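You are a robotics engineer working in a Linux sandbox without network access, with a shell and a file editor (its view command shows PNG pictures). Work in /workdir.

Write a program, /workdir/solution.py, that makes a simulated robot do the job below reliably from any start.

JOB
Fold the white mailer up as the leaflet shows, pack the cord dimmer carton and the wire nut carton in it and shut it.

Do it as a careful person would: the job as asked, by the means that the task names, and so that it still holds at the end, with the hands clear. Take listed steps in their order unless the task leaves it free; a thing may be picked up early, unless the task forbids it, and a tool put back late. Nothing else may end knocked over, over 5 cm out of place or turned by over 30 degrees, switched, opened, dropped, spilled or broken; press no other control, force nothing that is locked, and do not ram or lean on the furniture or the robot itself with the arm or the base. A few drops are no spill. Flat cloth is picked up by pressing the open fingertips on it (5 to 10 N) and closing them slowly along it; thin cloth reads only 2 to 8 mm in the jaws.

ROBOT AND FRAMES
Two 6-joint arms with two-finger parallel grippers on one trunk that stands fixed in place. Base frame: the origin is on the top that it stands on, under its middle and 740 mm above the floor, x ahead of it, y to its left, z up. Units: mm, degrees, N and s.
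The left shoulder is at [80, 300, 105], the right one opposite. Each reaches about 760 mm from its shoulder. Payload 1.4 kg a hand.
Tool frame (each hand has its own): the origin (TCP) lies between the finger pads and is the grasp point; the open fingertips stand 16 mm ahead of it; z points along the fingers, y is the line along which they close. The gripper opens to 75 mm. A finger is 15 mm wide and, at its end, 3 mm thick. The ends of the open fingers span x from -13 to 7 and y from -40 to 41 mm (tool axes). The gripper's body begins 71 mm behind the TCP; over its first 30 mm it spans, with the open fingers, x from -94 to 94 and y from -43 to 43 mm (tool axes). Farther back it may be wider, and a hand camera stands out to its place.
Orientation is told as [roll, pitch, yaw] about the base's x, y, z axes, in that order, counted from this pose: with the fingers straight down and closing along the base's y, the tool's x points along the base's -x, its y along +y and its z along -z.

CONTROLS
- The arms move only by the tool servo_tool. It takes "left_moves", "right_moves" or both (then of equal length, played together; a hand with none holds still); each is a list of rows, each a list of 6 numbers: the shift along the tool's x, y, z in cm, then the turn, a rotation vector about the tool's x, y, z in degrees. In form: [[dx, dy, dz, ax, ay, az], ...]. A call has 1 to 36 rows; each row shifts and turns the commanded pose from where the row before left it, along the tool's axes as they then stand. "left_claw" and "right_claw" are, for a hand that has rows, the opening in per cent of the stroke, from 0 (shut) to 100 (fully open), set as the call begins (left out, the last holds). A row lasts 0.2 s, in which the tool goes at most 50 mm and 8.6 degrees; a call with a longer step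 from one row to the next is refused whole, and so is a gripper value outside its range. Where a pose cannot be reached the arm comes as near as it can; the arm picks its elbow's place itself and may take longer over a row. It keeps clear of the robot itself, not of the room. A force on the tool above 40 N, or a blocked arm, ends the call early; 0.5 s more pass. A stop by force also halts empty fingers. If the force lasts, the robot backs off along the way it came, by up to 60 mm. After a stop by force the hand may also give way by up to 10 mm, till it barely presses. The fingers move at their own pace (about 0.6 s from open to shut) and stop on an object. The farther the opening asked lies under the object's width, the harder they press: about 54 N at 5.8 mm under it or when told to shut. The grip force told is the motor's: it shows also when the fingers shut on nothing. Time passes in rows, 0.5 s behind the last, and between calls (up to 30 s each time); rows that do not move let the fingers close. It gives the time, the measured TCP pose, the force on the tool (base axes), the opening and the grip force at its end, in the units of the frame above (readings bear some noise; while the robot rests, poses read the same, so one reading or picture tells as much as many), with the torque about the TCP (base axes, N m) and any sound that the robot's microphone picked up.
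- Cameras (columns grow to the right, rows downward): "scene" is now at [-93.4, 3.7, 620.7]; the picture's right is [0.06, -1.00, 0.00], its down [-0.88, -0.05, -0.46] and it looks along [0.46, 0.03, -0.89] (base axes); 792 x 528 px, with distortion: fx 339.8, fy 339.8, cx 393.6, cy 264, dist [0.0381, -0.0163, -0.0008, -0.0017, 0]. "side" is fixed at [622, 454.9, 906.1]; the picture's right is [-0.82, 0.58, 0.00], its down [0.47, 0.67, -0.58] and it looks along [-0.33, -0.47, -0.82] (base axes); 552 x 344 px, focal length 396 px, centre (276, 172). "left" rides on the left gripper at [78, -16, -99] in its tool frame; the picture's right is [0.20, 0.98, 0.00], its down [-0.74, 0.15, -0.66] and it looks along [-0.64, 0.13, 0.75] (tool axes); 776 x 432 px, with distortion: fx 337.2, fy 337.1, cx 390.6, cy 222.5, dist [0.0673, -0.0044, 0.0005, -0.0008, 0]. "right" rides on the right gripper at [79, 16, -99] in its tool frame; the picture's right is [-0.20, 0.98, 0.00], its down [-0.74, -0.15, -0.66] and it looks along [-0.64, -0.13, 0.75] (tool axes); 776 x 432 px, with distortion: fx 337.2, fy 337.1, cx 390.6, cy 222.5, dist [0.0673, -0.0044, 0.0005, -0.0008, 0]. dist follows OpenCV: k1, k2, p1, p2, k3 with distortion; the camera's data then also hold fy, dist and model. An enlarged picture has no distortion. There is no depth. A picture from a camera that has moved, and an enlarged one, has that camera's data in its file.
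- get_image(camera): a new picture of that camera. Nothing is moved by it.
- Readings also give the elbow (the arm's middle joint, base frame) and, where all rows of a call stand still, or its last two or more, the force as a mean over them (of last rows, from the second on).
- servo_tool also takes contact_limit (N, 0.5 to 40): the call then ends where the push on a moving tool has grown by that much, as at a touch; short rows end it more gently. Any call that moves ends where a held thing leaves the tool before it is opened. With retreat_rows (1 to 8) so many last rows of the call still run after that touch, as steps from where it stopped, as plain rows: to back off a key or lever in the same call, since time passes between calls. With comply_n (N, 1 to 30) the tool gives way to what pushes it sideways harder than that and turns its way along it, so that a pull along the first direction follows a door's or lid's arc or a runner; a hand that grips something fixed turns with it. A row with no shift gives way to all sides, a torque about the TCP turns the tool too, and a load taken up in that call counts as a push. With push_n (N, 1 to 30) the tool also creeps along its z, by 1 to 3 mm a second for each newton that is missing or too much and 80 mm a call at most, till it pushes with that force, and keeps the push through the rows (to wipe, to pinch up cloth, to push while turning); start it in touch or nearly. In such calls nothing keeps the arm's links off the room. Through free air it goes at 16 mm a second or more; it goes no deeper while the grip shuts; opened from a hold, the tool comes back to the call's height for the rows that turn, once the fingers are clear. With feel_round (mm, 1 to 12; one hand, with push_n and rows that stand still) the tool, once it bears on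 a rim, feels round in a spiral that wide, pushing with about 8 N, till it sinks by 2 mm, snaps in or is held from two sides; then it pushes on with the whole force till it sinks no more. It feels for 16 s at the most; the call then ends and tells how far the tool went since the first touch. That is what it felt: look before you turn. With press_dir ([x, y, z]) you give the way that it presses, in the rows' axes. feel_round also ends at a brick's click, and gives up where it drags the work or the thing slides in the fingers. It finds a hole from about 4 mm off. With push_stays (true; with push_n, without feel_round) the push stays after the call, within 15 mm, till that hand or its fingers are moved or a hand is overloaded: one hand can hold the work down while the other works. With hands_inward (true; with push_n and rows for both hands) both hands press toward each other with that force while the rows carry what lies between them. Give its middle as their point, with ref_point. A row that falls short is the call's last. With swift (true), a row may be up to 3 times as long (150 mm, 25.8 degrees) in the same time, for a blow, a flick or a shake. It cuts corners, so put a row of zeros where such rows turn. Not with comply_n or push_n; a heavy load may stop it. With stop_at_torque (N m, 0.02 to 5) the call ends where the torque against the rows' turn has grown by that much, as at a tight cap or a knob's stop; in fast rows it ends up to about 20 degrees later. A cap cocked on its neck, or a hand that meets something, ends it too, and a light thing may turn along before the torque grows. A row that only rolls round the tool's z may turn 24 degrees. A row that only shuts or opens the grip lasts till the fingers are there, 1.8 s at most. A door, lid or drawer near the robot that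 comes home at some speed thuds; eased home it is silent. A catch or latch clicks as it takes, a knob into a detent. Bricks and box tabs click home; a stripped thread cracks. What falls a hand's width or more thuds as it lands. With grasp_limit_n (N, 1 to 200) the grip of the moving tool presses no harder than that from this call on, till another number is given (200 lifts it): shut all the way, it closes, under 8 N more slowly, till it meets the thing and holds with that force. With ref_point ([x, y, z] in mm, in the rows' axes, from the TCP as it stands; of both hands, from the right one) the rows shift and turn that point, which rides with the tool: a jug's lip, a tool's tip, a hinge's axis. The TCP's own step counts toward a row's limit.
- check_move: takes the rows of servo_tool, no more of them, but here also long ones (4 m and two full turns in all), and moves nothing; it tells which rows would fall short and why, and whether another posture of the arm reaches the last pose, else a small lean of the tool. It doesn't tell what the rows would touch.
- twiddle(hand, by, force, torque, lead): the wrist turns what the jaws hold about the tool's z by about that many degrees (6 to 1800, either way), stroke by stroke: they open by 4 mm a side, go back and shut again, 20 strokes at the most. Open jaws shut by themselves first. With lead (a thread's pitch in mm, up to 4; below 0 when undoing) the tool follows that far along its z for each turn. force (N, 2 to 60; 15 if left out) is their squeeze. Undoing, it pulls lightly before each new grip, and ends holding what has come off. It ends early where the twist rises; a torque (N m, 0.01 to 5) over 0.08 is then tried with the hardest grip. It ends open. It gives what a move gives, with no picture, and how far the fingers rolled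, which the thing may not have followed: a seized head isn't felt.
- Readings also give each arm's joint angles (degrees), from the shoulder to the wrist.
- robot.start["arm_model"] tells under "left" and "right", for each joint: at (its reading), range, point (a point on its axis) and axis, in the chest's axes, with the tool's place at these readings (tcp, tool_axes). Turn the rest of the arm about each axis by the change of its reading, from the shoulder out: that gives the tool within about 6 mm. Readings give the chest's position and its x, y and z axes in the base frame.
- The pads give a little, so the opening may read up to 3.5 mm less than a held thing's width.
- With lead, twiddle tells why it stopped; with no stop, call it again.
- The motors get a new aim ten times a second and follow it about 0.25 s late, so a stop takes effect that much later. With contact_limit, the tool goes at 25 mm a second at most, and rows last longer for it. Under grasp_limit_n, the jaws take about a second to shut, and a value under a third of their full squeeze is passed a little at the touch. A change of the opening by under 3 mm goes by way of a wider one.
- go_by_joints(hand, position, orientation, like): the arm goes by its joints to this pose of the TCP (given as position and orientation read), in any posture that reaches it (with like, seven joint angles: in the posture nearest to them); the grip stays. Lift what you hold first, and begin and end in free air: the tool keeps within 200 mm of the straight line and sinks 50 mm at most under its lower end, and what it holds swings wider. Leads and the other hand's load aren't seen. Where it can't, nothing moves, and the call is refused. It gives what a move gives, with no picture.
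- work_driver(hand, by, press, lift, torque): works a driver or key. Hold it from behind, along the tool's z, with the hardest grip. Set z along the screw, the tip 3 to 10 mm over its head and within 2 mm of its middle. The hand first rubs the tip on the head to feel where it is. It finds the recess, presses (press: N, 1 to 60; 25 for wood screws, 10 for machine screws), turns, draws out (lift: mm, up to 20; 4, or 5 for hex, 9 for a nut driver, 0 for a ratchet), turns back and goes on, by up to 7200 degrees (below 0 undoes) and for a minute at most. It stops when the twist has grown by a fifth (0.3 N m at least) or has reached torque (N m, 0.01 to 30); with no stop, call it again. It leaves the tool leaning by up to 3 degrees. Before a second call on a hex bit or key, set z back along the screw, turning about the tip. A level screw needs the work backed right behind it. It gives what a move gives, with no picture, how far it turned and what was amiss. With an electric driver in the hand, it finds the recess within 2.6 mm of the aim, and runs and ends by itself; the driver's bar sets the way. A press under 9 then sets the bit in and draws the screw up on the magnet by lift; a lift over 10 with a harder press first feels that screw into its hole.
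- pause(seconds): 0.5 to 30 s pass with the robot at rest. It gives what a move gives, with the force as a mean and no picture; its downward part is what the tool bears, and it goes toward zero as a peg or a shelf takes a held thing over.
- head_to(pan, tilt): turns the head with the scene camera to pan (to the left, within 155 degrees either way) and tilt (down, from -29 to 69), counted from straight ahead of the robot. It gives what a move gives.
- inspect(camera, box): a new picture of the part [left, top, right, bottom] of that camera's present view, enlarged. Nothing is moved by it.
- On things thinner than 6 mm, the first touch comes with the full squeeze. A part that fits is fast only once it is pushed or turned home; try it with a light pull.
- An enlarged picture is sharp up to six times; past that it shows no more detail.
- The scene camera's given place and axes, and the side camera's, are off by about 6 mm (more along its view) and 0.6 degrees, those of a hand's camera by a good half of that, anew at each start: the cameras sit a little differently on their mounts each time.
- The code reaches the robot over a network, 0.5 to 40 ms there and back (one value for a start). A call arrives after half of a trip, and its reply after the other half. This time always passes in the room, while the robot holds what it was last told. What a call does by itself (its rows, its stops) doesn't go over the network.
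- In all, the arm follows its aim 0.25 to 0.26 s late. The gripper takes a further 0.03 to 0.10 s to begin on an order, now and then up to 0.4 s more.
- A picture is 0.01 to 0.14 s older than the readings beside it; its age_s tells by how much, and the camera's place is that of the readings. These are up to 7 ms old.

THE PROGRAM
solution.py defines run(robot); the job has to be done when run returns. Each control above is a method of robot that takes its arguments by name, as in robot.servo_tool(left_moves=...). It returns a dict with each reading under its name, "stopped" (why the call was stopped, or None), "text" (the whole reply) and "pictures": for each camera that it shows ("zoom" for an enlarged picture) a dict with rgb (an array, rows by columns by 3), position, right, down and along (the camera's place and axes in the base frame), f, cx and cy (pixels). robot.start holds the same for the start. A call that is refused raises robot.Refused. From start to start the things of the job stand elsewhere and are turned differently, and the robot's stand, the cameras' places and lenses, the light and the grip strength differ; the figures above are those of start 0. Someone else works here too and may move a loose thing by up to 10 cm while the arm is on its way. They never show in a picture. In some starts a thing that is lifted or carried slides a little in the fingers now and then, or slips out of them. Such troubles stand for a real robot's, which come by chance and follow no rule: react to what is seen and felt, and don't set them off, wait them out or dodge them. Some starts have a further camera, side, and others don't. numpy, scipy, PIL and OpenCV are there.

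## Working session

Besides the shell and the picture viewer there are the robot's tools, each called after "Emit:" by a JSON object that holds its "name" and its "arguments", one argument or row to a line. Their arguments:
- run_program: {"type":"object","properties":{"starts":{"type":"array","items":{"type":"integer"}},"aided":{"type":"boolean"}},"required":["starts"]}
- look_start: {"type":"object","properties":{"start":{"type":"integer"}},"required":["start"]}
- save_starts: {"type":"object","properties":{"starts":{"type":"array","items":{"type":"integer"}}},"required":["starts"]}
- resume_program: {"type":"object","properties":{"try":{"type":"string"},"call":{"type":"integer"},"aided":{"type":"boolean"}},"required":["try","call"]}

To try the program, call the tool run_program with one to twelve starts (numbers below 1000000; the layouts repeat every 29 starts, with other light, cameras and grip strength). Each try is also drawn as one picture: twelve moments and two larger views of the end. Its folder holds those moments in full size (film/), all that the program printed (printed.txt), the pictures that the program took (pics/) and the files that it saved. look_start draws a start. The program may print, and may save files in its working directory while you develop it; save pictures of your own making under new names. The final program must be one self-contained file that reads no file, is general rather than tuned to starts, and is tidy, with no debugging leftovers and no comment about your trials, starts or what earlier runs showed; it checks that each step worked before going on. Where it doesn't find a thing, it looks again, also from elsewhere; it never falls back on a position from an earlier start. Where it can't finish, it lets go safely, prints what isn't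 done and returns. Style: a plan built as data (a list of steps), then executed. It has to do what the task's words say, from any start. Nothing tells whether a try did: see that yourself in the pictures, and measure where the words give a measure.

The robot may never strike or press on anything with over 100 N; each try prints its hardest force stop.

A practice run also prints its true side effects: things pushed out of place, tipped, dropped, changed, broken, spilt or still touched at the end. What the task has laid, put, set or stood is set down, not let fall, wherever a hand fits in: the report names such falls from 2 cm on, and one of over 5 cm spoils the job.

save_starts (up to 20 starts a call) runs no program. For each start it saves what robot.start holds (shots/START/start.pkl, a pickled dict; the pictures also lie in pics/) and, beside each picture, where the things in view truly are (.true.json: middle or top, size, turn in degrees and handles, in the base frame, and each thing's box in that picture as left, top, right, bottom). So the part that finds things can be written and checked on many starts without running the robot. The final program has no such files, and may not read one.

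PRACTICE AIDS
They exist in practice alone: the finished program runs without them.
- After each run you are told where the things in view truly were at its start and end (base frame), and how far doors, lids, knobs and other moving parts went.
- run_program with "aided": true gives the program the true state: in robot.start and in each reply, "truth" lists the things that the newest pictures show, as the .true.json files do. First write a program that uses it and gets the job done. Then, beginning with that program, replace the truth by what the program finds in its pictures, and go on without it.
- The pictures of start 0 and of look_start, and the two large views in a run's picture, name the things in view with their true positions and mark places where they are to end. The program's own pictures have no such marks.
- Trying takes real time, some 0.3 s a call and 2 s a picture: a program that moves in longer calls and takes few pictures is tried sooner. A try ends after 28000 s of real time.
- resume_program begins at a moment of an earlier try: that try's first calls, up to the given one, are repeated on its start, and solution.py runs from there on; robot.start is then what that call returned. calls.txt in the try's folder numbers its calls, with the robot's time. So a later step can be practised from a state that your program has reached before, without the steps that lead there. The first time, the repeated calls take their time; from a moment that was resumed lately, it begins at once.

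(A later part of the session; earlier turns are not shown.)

```bash
cd /workdir; ls; ls dev; wc -l dev/*
```

```text
__pycache__
dev
mk.sh
pics
runs
shots
show.py
solution.py
start0
e1.py
e2.py
e3.py
e4.py
e5.py
e6.py
e7.py
geo.py
hl.py
kin.py
lib0.py
tc.py
tc2.py
tc3.py
tg.py
tk.py
vis0.py
   30 dev/e1.py
   16 dev/e2.py
   46 dev/e3.py
   30 dev/e4.py
   29 dev/e5.py
   21 dev/e6.py
   37 dev/e7.py
   37 dev/geo.py
   19 dev/hl.py
   33 dev/kin.py
   63 dev/lib0.py
   26 dev/tc.py
   40 dev/tc2.py
   30 dev/tc3.py
   15 dev/tg.py
   19 dev/tk.py
   52 dev/vis0.py
  543 total
```

```bash
cd /workdir; cat dev/lib0.py dev/kin.py dev/hl.py
```

```text
import numpy as np, cv2, json, pickle, time
from scipy.spatial.transform import Rotation as Rot, Slerp
np.set_printoptions(precision=1, suppress=True, linewidth=160)
R0 = np.diag([-1., 1., -1.])
def unit(v):
    v = np.asarray(v, float); return v / np.linalg.norm(v)
def pose(p, R):
    T = np.eye(4); T[:3, :3] = R; T[:3, 3] = p; return T
def rot(axis, deg):
    return Rot.from_rotvec(unit(axis) * np.radians(deg)).as_matrix()
def read_pose(r, h):
    return pose(r[h + '_position'], Rot.from_euler('xyz', r[h + '_orientation'], degrees=True).as_matrix() @ R0)
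def frame(z, x):
    z = unit(z); x = np.asarray(x, float); x = unit(x - z * (x @ z))
    return np.column_stack([x, np.cross(z, x), z])
def rpy(R):
    return Rot.from_matrix(R[:3,:3] @ R0).as_euler('xyz', degrees=True)
def between(A, B, s):
    w = Rot.from_matrix(A[:3, :3].T @ B[:3, :3]).as_rotvec()
    return pose(A[:3, 3] + s * (B[:3, 3] - A[:3, 3]), A[:3, :3] @ Rot.from_rotvec(w * s).as_matrix())
def row(A, B):
    D = np.linalg.inv(A) @ B
    return [float(v) for v in np.r_[D[:3, 3] / 10, np.degrees(Rot.from_matrix(D[:3, :3]).as_rotvec())]]
def gap(A, B):
    r = np.array(row(A, B)); return 10 * np.linalg.norm(r[:3]), np.linalg.norm(r[3:])
def line(A, B, mm=30, deg=8):
    d, a = gap(A, B); n = max(1, int(np.ceil(max(d / mm, a / deg))))
    return [between(A, B, (i + 1) / n) for i in range(n)]
class Bot:
    def __init__(s, robot):
        s.robot = robot; s.r = robot.start; s.truth = robot.start.get('truth')
        s.cmd = {h: read_pose(s.r, h) for h in ('left', 'right')}
    def play(s, paths, claws=None, **kw):
        n = max(len(p) for p in paths.values())
        for h, p in paths.items():
            for T in p: assert margin(h, T) > 0, (h, T[:3, 3], joints_for(h, T))
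        for k in range(0, n, 36):
            a = dict(kw); m = min(36, n - k)
            for h, p in paths.items():
                p = p + [p[-1]] * (n - len(p)); cur = s.cmd[h]; rows = []
                for T in p[k:k + m]:
                    rows.append(row(cur, T)); cur = T
                a[h + '_moves'] = rows; s.cmd[h] = cur
                if claws and h in claws: a[h + '_claw'] = claws[h]
            s.r = s.robot.servo_tool(**a); s.truth = s.r.get('truth', s.truth)
            if s.r['stopped']:
                print('STOP', s.r['stopped']); break
        return s.r
    def go(s, h, T, claw=None, mm=30, deg=8, **kw):
        return s.play({h: line(s.cmd[h], T, mm, deg)}, None if claw is None else {h: claw}, **kw)
    def meas(s, h): return read_pose(s.r, h)
    def rep(s, h, tag=''):
        M = s.meas(h); C = s.cmd[h]
        print(tag, 't', s.r['t'], h[0], 'p', M[:3, 3], 'dp', M[:3, 3] - C[:3, 3], 'dr', np.degrees(Rot.from_matrix(M[:3,:3] @ C[:3,:3].T).as_rotvec()), 'F', s.r[h + '_ft_force'], 'w', s.r[h + '_width'])
    def thing(s, n):
        for t in s.truth:
            if t['name'] == n: return t
    def mailer(s):
        t = s.thing('white mailer'); a = np.radians(t['yaw'] - 90)
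        return pose([t['centre'][0], t['centre'][1], 0], rot([0, 0, 1], t['yaw'] - 90))
    def angles(s):
        t = s.thing('white mailer')
        print('   M', t and (t['centre'], t['yaw'], t['tilt']), ' '.join('%s=%.1f' % (''.join(w[0] for w in t['name'].split()[2:]), t['now']) for t in s.truth if 'now' in t and abs(t['now']) > 0.5))
SIDE = {'left': 1, 'right': -1}
LOW = np.array([-148, -88, 2, -88, 2, -118.]); HIGH = np.array([173, 118, 175, 88, 178, 118.])
UPPER, FORE, FORE_BEND, WRIST, HAND_Z, HAND_X = 264.0, 252.25, 13.76, 74.0, 166.3, 44.0
def joints_for(h, T):
    s = SIDE[h]; R = T[:3, :3]
    W = T[:3, 3] - HAND_Z * R[:, 2] - HAND_X * R[:, 0] - [60, 300 * s, 105]
    a1 = np.arctan2(W[1], W[0]); e = np.array([np.cos(a1), np.sin(a1), 0]); n = np.array([-e[1], e[0], 0])
    zr, zz, zn = R[:, 2] @ e, R[2, 2], R[:, 2] @ n
    phi = np.arctan2(zr, zz) % (2 * np.pi)
    if phi > 1.75 * np.pi: phi -= 2 * np.pi
    r = W @ e - 20 - WRIST * np.sin(phi); z = W[2] - WRIST * np.cos(phi)
    c = (r * r + z * z - UPPER ** 2 - FORE ** 2) / (2 * UPPER * FORE)
    bend = np.arccos(np.clip(c, -1, 1))
    q2 = np.arctan2(r, z) - np.arctan2(FORE * np.sin(bend), UPPER + FORE * np.cos(bend))
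    q3 = bend + np.radians(FORE_BEND)
    a = np.cos(phi) * e * -1 + np.sin(phi) * np.array([0, 0, 1.])
    q6 = np.arctan2(R[:, 1] @ a, -R[:, 0] @ a)
    q = np.degrees([-s * a1, q2, q3, phi - q2 - q3, np.pi / 2 + s * np.arcsin(zn), -s * q6])
    if abs(c) > 1: q[2] = -100
    return q
def margin(h, T):
    q = joints_for(h, T); return min((q - LOW).min(), (HIGH - q).min())
def chain(h, q):
    s = SIDE[h]; X, Y, Z = np.eye(3)
    A = pose([60, 300 * s, 105], rot(Z, -s * q[0]))
    B = A @ pose([20, 0, 0], rot(Y, q[1]))
    C = B @ pose([0, 0, UPPER], rot(Y, q[2] - FORE_BEND))
    D = C @ pose([0, 0, FORE], rot(Y, q[3] + FORE_BEND))
    E = D @ pose([0, 0, WRIST], rot(X, -s * (q[4] - 90)))
    F = E @ pose([0, 0, 0], rot(Z, -s * q[5]))
    return [A, B, C, D, E, F, F @ pose([HAND_X, 0, HAND_Z], np.eye(3))]
def read_joints(r, h):
    return np.delete(np.array(r[h + '_joint angles'], float), 2)
X_, Y_, Z_ = np.eye(3)
TIP = np.array([1., 0, 16])
def hand(M, p, xdir, lean=(0, 0), tip=TIP):
    """tip at p (mailer frame), body leaning by lean (deg toward X, toward Y)"""
    up = unit([np.tan(np.radians(lean[0])), np.tan(np.radians(lean[1])), 1])
    R = frame(-up, xdir)
    return M @ pose(np.asarray(p, float) - R @ tip, R)
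def tip_of(b, h, M, tip=TIP):
    return (np.linalg.inv(M) @ b.meas(h) @ np.r_[tip, 1])[:3]
def up(T, dz):
    T = T.copy(); T[2, 3] += dz; return T
def touch(b, h, T, M):
    b.go(h, up(T, 9)); b.go(h, up(T, 9))
    for k in range(10):
        C = up(b.cmd[h], -2); b.go(h, C)
        d = b.meas(h)[2, 3] - C[2, 3]
        if k == 0: d0 = d
        if d - d0 > 1.5: break
    return b.meas(h)[2, 3] - T[2, 3]
```

```bash
cd /workdir; cat dev/vis0.py dev/e7.py; cat dev/tc3.py
```

```text
from scipy.optimize import least_squares
from scipy.ndimage import map_coordinates
HALF = [(114.6, 11), (114.6, 86.5), None, (112.8, 87), (111.3, 108.3), (97.0, 132.7), (58, 132.7), None, (53.4, 135), (53.4, 152.8), None, (49.4, 153), (46.3, 219.65), (11, 219.65), None,
        (-11, 219.65), (-46.3, 219.65), (-49.4, 153), None, (-53.4, 152.8), (-53.4, 135), None, (-58, 132.7), (-97.0, 132.7), (-111.3, 108.3), (-112.8, 87), None,
        (-160, 131.1), (-189.2, 131.1), (-208, 78.5), None, (-216, 72.7), (-252, 72.7), None, (-271.9, 53), (-271.9, 0), None,
        (10.7, 79.4), (-10.7, 79.4), None, (-10.7, 84), (10.7, 84)]
def outline(step=4.0):
    P, N, I = [], [], []
    for i, (a, c) in enumerate(zip(HALF, HALF[1:])):
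        if a is None or c is None: continue
        a, c = np.array(a, float), np.array(c, float); L = np.linalg.norm(c - a); t = (c - a) / L
        for u in np.linspace(2.5, L - 2.5, max(2, int(L / step))):
            for s in (1, -1):
                p = a + t * u; n = np.array([t[1], -t[0]]) * (-1 if abs(a[0]) == 10.7 else 1)
                P.append([p[0], s * p[1], 3]); N.append([n[0], s * n[1], 0]); I.append((i, u / L))
    return np.array(P), np.array(N), np.array(I)
def cam_pose(c): return pose(c['position'], Rot.from_matrix(np.column_stack([c['right'], c['down'], c['along']])).as_matrix())
def project(c, C, P):
    d = (P - C[:3, 3]) @ C[:3, :3]; z = np.maximum(d[:, 2], 5); x, y = d[:, 0] / z, d[:, 1] / z
    if 'dist' in c:
        k1, k2, p1, p2, k3 = c['dist']; r2 = np.minimum(x * x + y * y, 3.5); g = 1 + k1 * r2 + k2 * r2 ** 2 + k3 * r2 ** 3
        x, y = x * g + 2 * p1 * x * y + p2 * (r2 + 2 * x * x), y * g + p1 * (r2 + 2 * y * y) + 2 * p2 * x * y
    return np.column_stack([c['f'] * x + c['cx'], c.get('fy', c['f']) * y + c['cy']])
def twist(x): return pose(x[:3], Rot.from_rotvec(np.radians(x[3:6])).as_matrix())
def apply(T, P): return P @ T[:3, :3].T + T[:3, 3]
def find_edges(img, uv, n, reach):
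    s = np.arange(-reach - 3, reach + 3.01, 0.5)
    pts = uv[:, None] + n[:, None] * s[None, :, None]
    prof = map_coordinates(img, [pts[..., 1], pts[..., 0]], order=1, mode='constant', cval=np.nan)
    g = np.nan_to_num(prof[:, :-4] - prof[:, 4:], nan=0); sc = s[2:-2]
    k = np.argmax((g * np.exp(-0.5 * (sc / (1.2 * reach)) ** 2))[:, 1:-1], 1) + 1; i = np.arange(len(k))
    a, b_, c = g[i, k - 1], g[i, k], g[i, k + 1]
    off = sc[k] + 0.5 * np.clip(0.5 * (a - c) / np.minimum(a - 2 * b_ + c, -1e-6), -1, 1)
    return uv + n * off[:, None], b_
def fit_blank(c, C, pivot, reaches=(30, 18, 10, 5, 3, 2), mask=None):
    """camera pose in the blank's frame"""
    P, N, I = outline()
    img = cv2.GaussianBlur(c['rgb'][..., 2].astype('f4'), (0, 0), 0.8); img /= np.percentile(img, 97)
    H, W = img.shape; G = pose(pivot, np.eye(3)); x = np.zeros(6)
    at = lambda x: G @ twist(x) @ np.linalg.inv(G) @ C
    for reach in reaches:
        uv = project(c, at(x), P); t = project(c, at(x), P + np.cross([0, 0, 1], N)) - uv; o = project(c, at(x), P + N) - uv
        n = np.column_stack([t[:, 1], -t[:, 0]]); n /= np.linalg.norm(n, axis=1)[:, None] + 1e-9; n *= np.sign((n * o).sum(1))[:, None]
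        ok = (uv > 4).all(1) & (uv < [W - 4, H - 4]).all(1) & (apply(np.linalg.inv(at(x)), P)[:, 2] > 20)
        e, g = find_edges(img, uv, n, reach); ok &= g > 0.08
        if mask is not None:
            ij = np.clip(e.round().astype(int), 0, [W - 1, H - 1]); ok &= ~mask[ij[:, 1], ij[:, 0]]
        f = lambda x: np.r_[((project(c, at(x), P[ok]) - e[ok]) * n[ok]).sum(1), x * [.1, .1, .1, .1, .1, .1] * reach / 5]
        r = least_squares(f, x, loss='cauchy', f_scale=reach / 4); x = r.x
    res = r.fun[:-6]; good = abs(res) < 1.0
    J = r.jac; cov = np.linalg.inv(J.T @ J)
    return at(x), dict(n=good.sum(), rms=np.sqrt(np.mean(res[good] ** 2)), sd=np.sqrt(np.diag(cov)), P=P[ok], e=e[ok], nn=n[ok], res=res, N=N[ok], I=I[ok], idx=np.where(ok)[0])
def hand_points(w=75):
    pts = []
    for s in (-1, 1):
        y = w / 2
        pts += [(7, s*y, 16), (-4, s*y, 16), (7, s*(y+26), -60), (-96, s*(y+26), -58), (-96, s*43, -90), (7, s*43, -90), (94, s*30, -90), (94, s*30, -120)]
    return np.array(pts, float)
def lowest(T, w=75): return (hand_points(w) @ T[2, :3] + T[2, 3]).min()
def jpath(h, A, B):
    q0, q1 = joints_for(h, A), joints_for(h, B)
    for n in range(2, 90):
        p = [chain(h, q0 + (q1 - q0) * s)[-1] for s in np.linspace(0, 1, n)]
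        if all(gap(a, c)[0] < 40 and gap(a, c)[1] < 8 for a, c in zip(p, p[1:])): return p[1:]
def run(robot):
    b = Bot(robot); M = b.mailer(); rng = np.random.default_rng(1); out = []
    park = {h: hand(np.eye(4), [300, 420 * SIDE[h], 110], [-1, -0.4 * SIDE[h], 0]) for h in SIDE}
    b.play({h: jpath(h, b.cmd[h], park[h]) for h in SIDE})
    robot.head_to(pan=0, tilt=62)
    p = robot.get_image(camera='scene'); out.append(('scene', b.r, p['pictures']['scene'], p['truth']))
    p = robot.inspect(camera='scene', box=[240, 140, 580, 400]); out.append(('scene', b.r, p['pictures']['zoom'], p['truth']))
    for h in SIDE:
        s = SIDE[h]; n = 0
        p = robot.inspect(camera=h, box=[260, 120, 540, 240]); out.append((h + 'tips', b.r, p['pictures']['zoom'], None))
        while n < 22:
            a = np.radians(rng.uniform(-100, 100))
            T = hand(M, [rng.uniform(-120, 100), s * rng.uniform(-30, 150), rng.uniform(35, 110)], [np.sin(a), s * np.cos(a), 0], (rng.uniform(-40, 25), s * rng.uniform(-10, 50)))
            if margin(h, T) < 5: continue
            c = T @ [78, 0, -99, 1]; d = T[:3, :3] @ [-0.64, 0, 0.75]
            if d[2] > -0.4: continue
            hit = np.linalg.inv(M) @ np.r_[c[:3] - d * c[2] / d[2], 1]
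            if not (-170 < hit[0] < 70 and abs(hit[1]) < 130): continue
            path = jpath(h, b.cmd[h], T)
            if min(lowest(P) for P in path) < 28 or min((hand_points() @ P[0, :3] + P[0, 3]).min() for P in path) < 90: continue
            b.play({h: path + [T]}); n += 1
            p = robot.get_image(camera=h); out.append((h, b.r, p['pictures'][h], None))
        b.go(h, up(b.cmd[h], 0))
        path = jpath(h, b.cmd[h], park[h]); b.play({h: path})
    pickle.dump(out, open('cal.pkl', 'wb'))
for f in ('lib0','kin','hl','vis0'): exec(open('/workdir/dev/%s.py'%f).read())
np.set_printoptions(precision=2)
M=pose([296,7.4,0],rot(Z_,5.3))
def torques(h,q):
    ch=chain(h,q); com=[(ch[1][:3,3]+ch[2][:3,3])/2,(ch[2][:3,3]+ch[3][:3,3])/2,ch[4][:3,3],apply(ch[6],np.array([[-40,0,-90.]]))[0]]; m=[1.2,1.0,0.7,0.7]; tau=np.zeros(6)
    for j,first in ((1,0),(2,1),(3,2),(4,3),(5,3)):
        ax=ch[j][:3,1] if j<4 else -SIDE[h]*ch[j][:3,0 if j==4 else 2]
        tau[j]=sum(np.cross((com[k]-ch[j][:3,3])/1000,[0,0,-9.8*m[k]])@ax for k in range(first,4))
    return tau
def fitmodel(h,data,use):
    pre=[]
    for r,c,C,i in data:
        T=read_pose(r,h); q=joints_for(h,T); pre.append((q,torques(h,q),np.linalg.inv(T)@cam_pose(c),M@C))
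    def f(x,full=False):
        x=x.reshape(-1,6); o=[]
        for q,tau,mount,C in pre:
            Tt=twist(x[2]*use.get('base',0)*[1,1,1,.2,.2,.2])@chain(h,q+x[0]+x[3]*tau*use.get('sag',0)+x[4]*np.tanh(tau/0.03)*use.get('play',0)+use.get('sin',0)*(x[5]*np.sin(np.radians(q))+x[6]*np.cos(np.radians(q))))[-1]@twist(x[7]*use.get('tool',0))
            Tm=C@np.linalg.inv(mount@twist(x[1]*[1,1,1,.1,.1,.1]))
            o.append(np.r_[Tt[:3,3]-Tm[:3,3],np.degrees(Rot.from_matrix(Tt[:3,:3]@Tm[:3,:3].T).as_rotvec())*3])
        if full: return np.array(o)
        return np.r_[np.ravel(o),x.ravel()*0.12]
    r=least_squares(f,np.zeros(48),loss='soft_l1'); o=f(r.x,True); o[:,3:]/=3
    print(h,list(use),'rms',np.sqrt((o**2).mean(0)),*[u for u in r.x.reshape(-1,6) if abs(u).max()>0.01])
    return o,pre
D=pickle.load(open('runs/015_start1/fit.pkl','rb'))
for h in SIDE:
    data=[d[1:] for d in D if d[0]==h and d[4]['n']>60]
    for use in (dict(),dict(sag=1),dict(play=1),dict(sin=1),dict(tool=1),dict(base=1),dict(sag=1,play=1,tool=1)): o,pre=fitmodel(h,data,use)
    if h=='left':
        for a,p in zip(o,pre): print(a.round(1),p[0].round(),p[1][3:5])
```

View /workdir/start0/pics/000_scene.png

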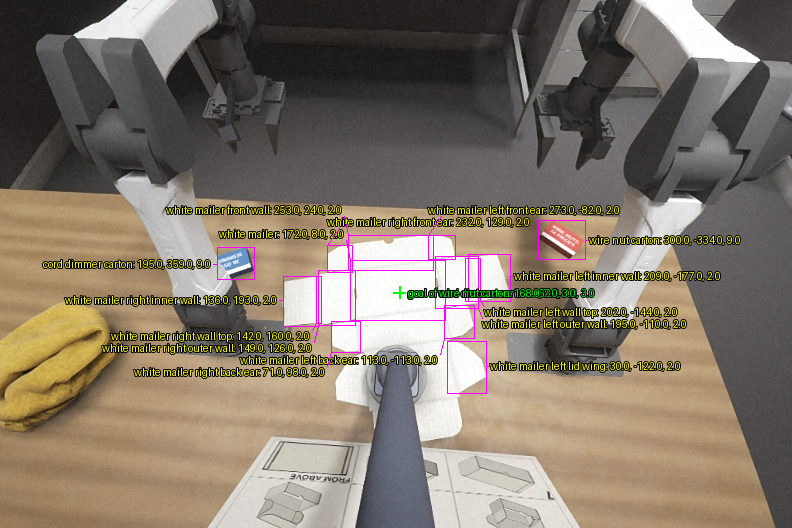

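```bash
cd /workdir; cat dev/tc.py dev/e6.py dev/e4.py; ls runs; ls runs/015_start1 runs/015_start1/pics | head -80; cat shots/0/pics/*scene.true.json | head -c 6000
```

```text
for f in ('lib0','kin','hl','vis0'): exec(open('/workdir/dev/%s.py'%f).read())
import sys
np.set_printoptions(precision=2)
M=pose([296,7.4,0],rot(Z_,5.3))
for run in sys.argv[1:]:
    out=pickle.load(open(run+'/cal.pkl','rb')); res=[]; ims=[]
    for h,r,c,_ in out:
        if h.endswith('tips'): continue
        C=np.linalg.inv(M)@cam_pose(c); mask=None
        if h=='scene': piv=np.zeros(3)
        else:
            T=np.linalg.inv(M)@read_pose(r,h); piv=T[:3,3]
            g=cv2.GaussianBlur(c['rgb'].max(2),(0,0),1.5); dark=(g<0.42*np.percentile(g,95)).astype('u1')
            mask=cv2.dilate(cv2.morphologyEx(dark,cv2.MORPH_OPEN,np.ones((7,7))),np.ones((9,9)))>0
        Cf,info=fit_blank(c,C,piv,mask=mask)
        D=Cf@np.linalg.inv(C); dp=apply(D,piv[None])[0]-piv
        if h!='scene':
            dq=joints_for(h,M@D@T)-joints_for(h,M@T)
            if run==sys.argv[1] and len(res)%2==0: print(h[0],info['n'],'%.2f'%info['rms'],'dp',dp.round(1),'dr(tool)',(T[:3,:3].T@np.degrees(Rot.from_matrix(D[:3,:3]).as_rotvec())).round(1),'dq',dq.round(1),'q',read_joints(r,h).round())
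        else: print(h,info['n'],info['rms'],dp,np.degrees(Rot.from_matrix(D[:3,:3]).as_rotvec()))
        res.append((h,r,{k:v for k,v in c.items() if k!='rgb'},Cf,info))
        im=c['rgb'][...,::-1].copy()
        for p in project(c,Cf,outline()[0]): cv2.circle(im,tuple(int(v) for v in np.clip(p,-9,2000)),2,(0,0,255),-1)
        if h!='scene': ims.append(cv2.resize(im,None,fx=.4,fy=.4,interpolation=cv2.INTER_AREA))
    pickle.dump(res,open(run+'/fit.pkl','wb'))
    if run==sys.argv[1]: cv2.imwrite('pics/t.png',np.vstack([np.hstack(ims[k:k+8:2]) for k in range(0,40,8)]))
def run(robot):
    b = Bot(robot); M = b.mailer()
    robot.head_to(pan=0, tilt=60)
    tip = np.array([1, -37.5, 16])
    L = hand(M, [45, 40, 3], Y_, (2.3, 0), tip)
    b.play({'left': line(b.cmd['left'], up(L, 60))}, {'left': 100})
    dz = touch(b, 'left', L, M); print('dz', dz)
    def st(tag):
        w = b.r['left_width']
        print(tag, 'in', tip_of(b, 'left', M, [1, -w/2, 16]) - [0,0,dz], 'out', tip_of(b, 'left', M, [1, w/2, 16]) - [0,0,dz], 'F', b.r['left_ft_force'], w, b.r['left_grasp_force'], end=''); b.angles()
    P = lambda a, w, d: hand(M, [45, 40, 3 + dz - d], Y_, (-a, 0), np.array([1, -w/2, 16]))
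    b.go('left', P(-2.3, 75, 6)); st('press')
    for w in (71, 67, 63, 59):
        b.play({'left': [P(-2.3, w, 6)] * 2}, {'left': w / .75}, grasp_limit_n=10); st('close')
    robot.get_image(camera='left'); w = b.r['left_width']
    for a in (2, 6, 12, 20, 30, 45):
        b.go('left', P(a, w, 6 + a / 10), deg=2); st(a)
    robot.get_image(camera='left')
    b.go('left', P(45, 75, 6), claw=100); st('open')
    b.go('left', P(45, 75, -30), claw=100); st('up')
    b.r = robot.pause(seconds=5); b.truth = b.r['truth']; st('later')
def run(robot):
    b = Bot(robot); M = b.mailer()
    robot.head_to(pan=0, tilt=60)
    H = hand(M, [0, -115, 3], -Y_, (0, -20))
    tip = np.array([3, 37.5, 16])
    L = hand(M, [122, 50, 0], Y_, (15, 0), tip)
    b.play({'right': line(b.cmd['right'], up(H, 60)), 'left': line(b.cmd['left'], up(L, 60))}, {'left': 100, 'right': 0})
    dz = touch(b, 'right', H, M); b.go('right', up(H, dz - 4)); b.rep('right')
    dz = touch(b, 'left', L, M); print('dz', dz)
    def st(tag):
        print(tag, 'tip', tip_of(b, 'left', M, tip) - [0,0,dz], 'F', b.r['left_ft_force'], end=''); b.angles()
    P = lambda x, z, l=15: hand(M, [x, 50, z + dz], Y_, (l, 0), tip)
    z = 1.5
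    for x in (122, 118, 114, 110, 105, 100, 95, 90):
        b.go('left', P(x, z)); st('push %d %.1f' % (x, z))
        z += 0.7 * (1.0 - (tip_of(b, 'left', M, tip)[2] - dz))
    for k in range(1, 9):
        b.go('left', P(90, z + 1.5 * k)); st('lift %d' % k)
    robot.get_image(camera='left')
    def arc(a, r=50): return P(51.5 + r * np.cos(np.radians(a)), 1.5 + r * np.sin(np.radians(a)))
    if b.thing('white mailer front wall')['now'] < 4: return
    for a in (20, 30, 45):
        b.go('left', arc(a, 45), mm=5); st(a)
    robot.get_image(camera='left')
    last = 45
    for a in (45, 90):
        b.play({'left': [arc(k, 45) for k in np.linspace(last, a, 8)]}); st('fold %d' % a)
        b.play({'left': [arc(k, 52) for k in np.linspace(a, max(8, a - 60), 8)]}); st('rel')
        b.r = robot.pause(seconds=3); b.truth = b.r['truth']; st('later')
        last = max(8, a - 60)
003_start3
004_start20
005_start0
006_start1
007_start1
008_start1
009_start0
010_start0
011_start0
012_start1
013_start0
014_start0
015_start1
015_start30
runs/015_start1:
cal.pkl
calls.txt
film
film.png
fit.pkl
pics
printed.txt
solution.py

runs/015_start1/pics:
000_left.json
000_left.png
000_right.json
000_right.png
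000_scene.json
000_scene.png
000_side.json
000_side.png
003_scene.json
003_scene.png
004_zoom.json
004_zoom.png
005_zoom.json
005_zoom.png
007_left.json
007_left.png
009_left.json
009_left.png
012_left.json
012_left.png
014_left.json
014_left.png
016_left.json
016_left.png
019_left.json
019_left.png
021_left.json
021_left.png
024_left.json
024_left.png
026_left.json
026_left.png
029_left.json
029_left.png
031_left.json
031_left.png
034_left.json
034_left.png
036_left.json
036_left.png
039_left.json
039_left.png
041_left.json
041_left.png
043_left.json
043_left.png
046_left.json
046_left.png
048_left.json
048_left.png
051_left.json
051_left.png
053_left.json
053_left.png
055_left.json
055_left.png
058_left.json
058_left.png
061_zoom.json
061_zoom.png
064_right.json
064_right.png
066_right.json
066_right.png
068_right.json
068_right.png
071_right.json
071_right.png
073_right.json
{"time_s": 0.0, "things": [{"name": "white mailer", "centre": [172.0, 8.0, 2.0], "size": [176.0, 103.0, 3.0], "yaw": 101.0, "tilt": 0, "foot_top_z": [0.0, 3.0], "box": [350, 260, 445, 320]}, {"name": "cord dimmer carton", "centre": [195.0, 359.0, 9.0], "size": [110.0, 50.0, 18.0], "yaw": -64.0, "tilt": 0, "foot_top_z": [0.0, 18.0], "box": [217, 247, 254, 279]}, {"name": "white mailer inside", "top": [168.0, 7.0, 3.0], "size": [132.0, 76.0], "yaw": 101.0}, {"name": "wire nut carton", "centre": [300.0, -334.0, 9.0], "size": [75.0, 48.0, 18.0], "yaw": -130.0, "tilt": 0, "foot_top_z": [0.0, 18.0], "box": [538, 220, 585, 259]}, {"name": "white mailer left inner wall", "centre": [209.0, -177.0, 2.0], "handles": [[213.0, -200.0, 2.0]], "moves": "turns", "axis": [-0.98, -0.19, 0.0], "pivot": [203.0, -147.0, 2.0], "now": -0.0, "shut_open": [90.0, 0.0], "box": [468, 254, 510, 301]}, {"name": "white mailer right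 front ear", "centre": [232.0, 129.0, 2.0], "handles": [[225.0, 145.0, 2.0]], "moves": "turns", "axis": [0.98, 0.19, 0.0], "pivot": [238.0, 108.0, 2.0], "now": -0.0, "shut_open": [90.0, 0.0], "box": [327, 245, 352, 272]}, {"name": "white mailer left wall top", "centre": [202.0, -144.0, 2.0], "moves": "turns", "axis": [-0.98, -0.19, 0.0], "pivot": [201.0, -140.0, 2.0], "now": -0.0, "shut_open": [90.0, 0.0], "box": [465, 258, 480, 301]}, {"name": "white mailer left front ear", "centre": [273.0, -82.0, 2.0], "handles": [[273.0, -99.0, 2.0]], "moves": "turns", "axis": [-0.98, -0.19, 0.0], "pivot": [271.0, -59.0, 2.0], "now": -0.0, "shut_open": [90.0, 0.0], "box": [428, 235, 455, 259]}, {"name": "white mailer left outer wall", "centre": [195.0, -110.0, 2.0], "moves": "turns", "axis": [-0.98, -0.19, 0.0], "pivot": [189.0, -79.0, 2.0], "now": -0.0, "shut_open": [90.0, 0.0], "box": [435, 256, 478, 308]}, {"name": "white mailer right inner wall", "centre": [136.0, 193.0, 2.0], "handles": [[131.0, 216.0, 2.0]], "moves": "turns", "axis": [0.98, 0.19, 0.0], "pivot": [142.0, 163.0, 2.0], "now": -0.0, "shut_open": [90.0, 0.0], "box": [283, 276, 318, 326]}, {"name": "white mailer right wall top", "centre": [142.0, 160.0, 2.0], "moves": "turns", "axis": [0.98, 0.19, 0.0], "pivot": [143.0, 157.0, 2.0], "now": -0.0, "shut_open": [90.0, 0.0], "box": [316, 276, 321, 323]}, {"name": "white mailer right outer wall", "centre": [149.0, 126.0, 2.0], "moves": "turns", "axis": [0.98, 0.19, 0.0], "pivot": [155.0, 95.0, 2.0], "now": -0.0, "shut_open": [90.0, 0.0], "box": [318, 270, 355, 325]}, {"name": "white mailer front wall", "centre": [253.0, 24.0, 2.0], "moves": "turns", "axis": [0.19, -0.98, 0.0], "pivot": [223.0, 18.0, 2.0], "now": 0.0, "shut_open": [90.0, 0.0], "box": [348, 235, 433, 270]},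 {"name": "white mailer left back ear", "centre": [113.0, -113.0, 2.0], "handles": [[120.0, -129.0, 2.0]], "moves": "turns", "axis": [-0.98, -0.19, 0.0], "pivot": [106.0, -91.0, 2.0], "now": 0.0, "shut_open": [90.0, 0.0], "box": [444, 305, 474, 338]}, {"name": "white mailer right back ear", "centre": [71.0, 98.0, 2.0], "handles": [[72.0, 115.0, 2.0]], "moves": "turns", "axis": [0.98, 0.19, 0.0], "pivot": [74.0, 75.0, 2.0], "now": 0.0, "shut_open": [90.0, 0.0], "box": [331, 321, 360, 352]}, {"name": "white mailer left lid wing", "centre": [30.0, -122.0, 2.0], "handles": [[25.0, -146.0, 2.0]], "moves": "turns", "axis": [-0.98, -0.19, 0.0], "pivot": [27.0, -99.0, 2.0], "now": 0.0, "shut_open": [90.0, 0.0], "box": [447, 341, 486, 393]}]}
```

```bash
cd /workdir; ls pics; cat show.py; python3 show.py 2 1 runs/015_start1/pics/000_side.png runs/015_start1/pics/004_zoom.png runs/015_start1/pics/005_zoom.png runs/015_start1/pics/012_left.png; cat runs/015_start1/calls.txt | head -8
```

```text
ov0.png
ov12.png
ov18.png
ov24.png
ov6.png
t.png
import sys,cv2,numpy as np
# usage: show.py ncols scale files...
n=int(sys.argv[1]); sc=float(sys.argv[2]); ims=[]
for f in sys.argv[3:]:
    i=cv2.imread(f); i=cv2.resize(i,None,fx=sc,fy=sc,interpolation=cv2.INTER_AREA)
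    cv2.putText(i,f.split('/')[-1][:-4],(4,14),0,0.5,(0,255,0),1); ims.append(i)
H=max(i.shape[0] for i in ims);W=max(i.shape[1] for i in ims)
ims=[np.pad(i,((0,H-i.shape[0]),(0,W-i.shape[1]),(0,0))) for i in ims]
while len(ims)%n: ims.append(ims[0]*0)
cv2.imwrite('/workdir/pics/t.png',np.vstack([np.hstack(ims[k:k+n]) for k in range(0,len(ims),n)]))
1 1.6 s servo_tool
2 2.6 s head_to
3 2.6 s get_image
4 2.6 s inspect
5 2.7 s inspect
6 5.4 s servo_tool
7 5.5 s get_image
8 6.8 s servo_tool
```

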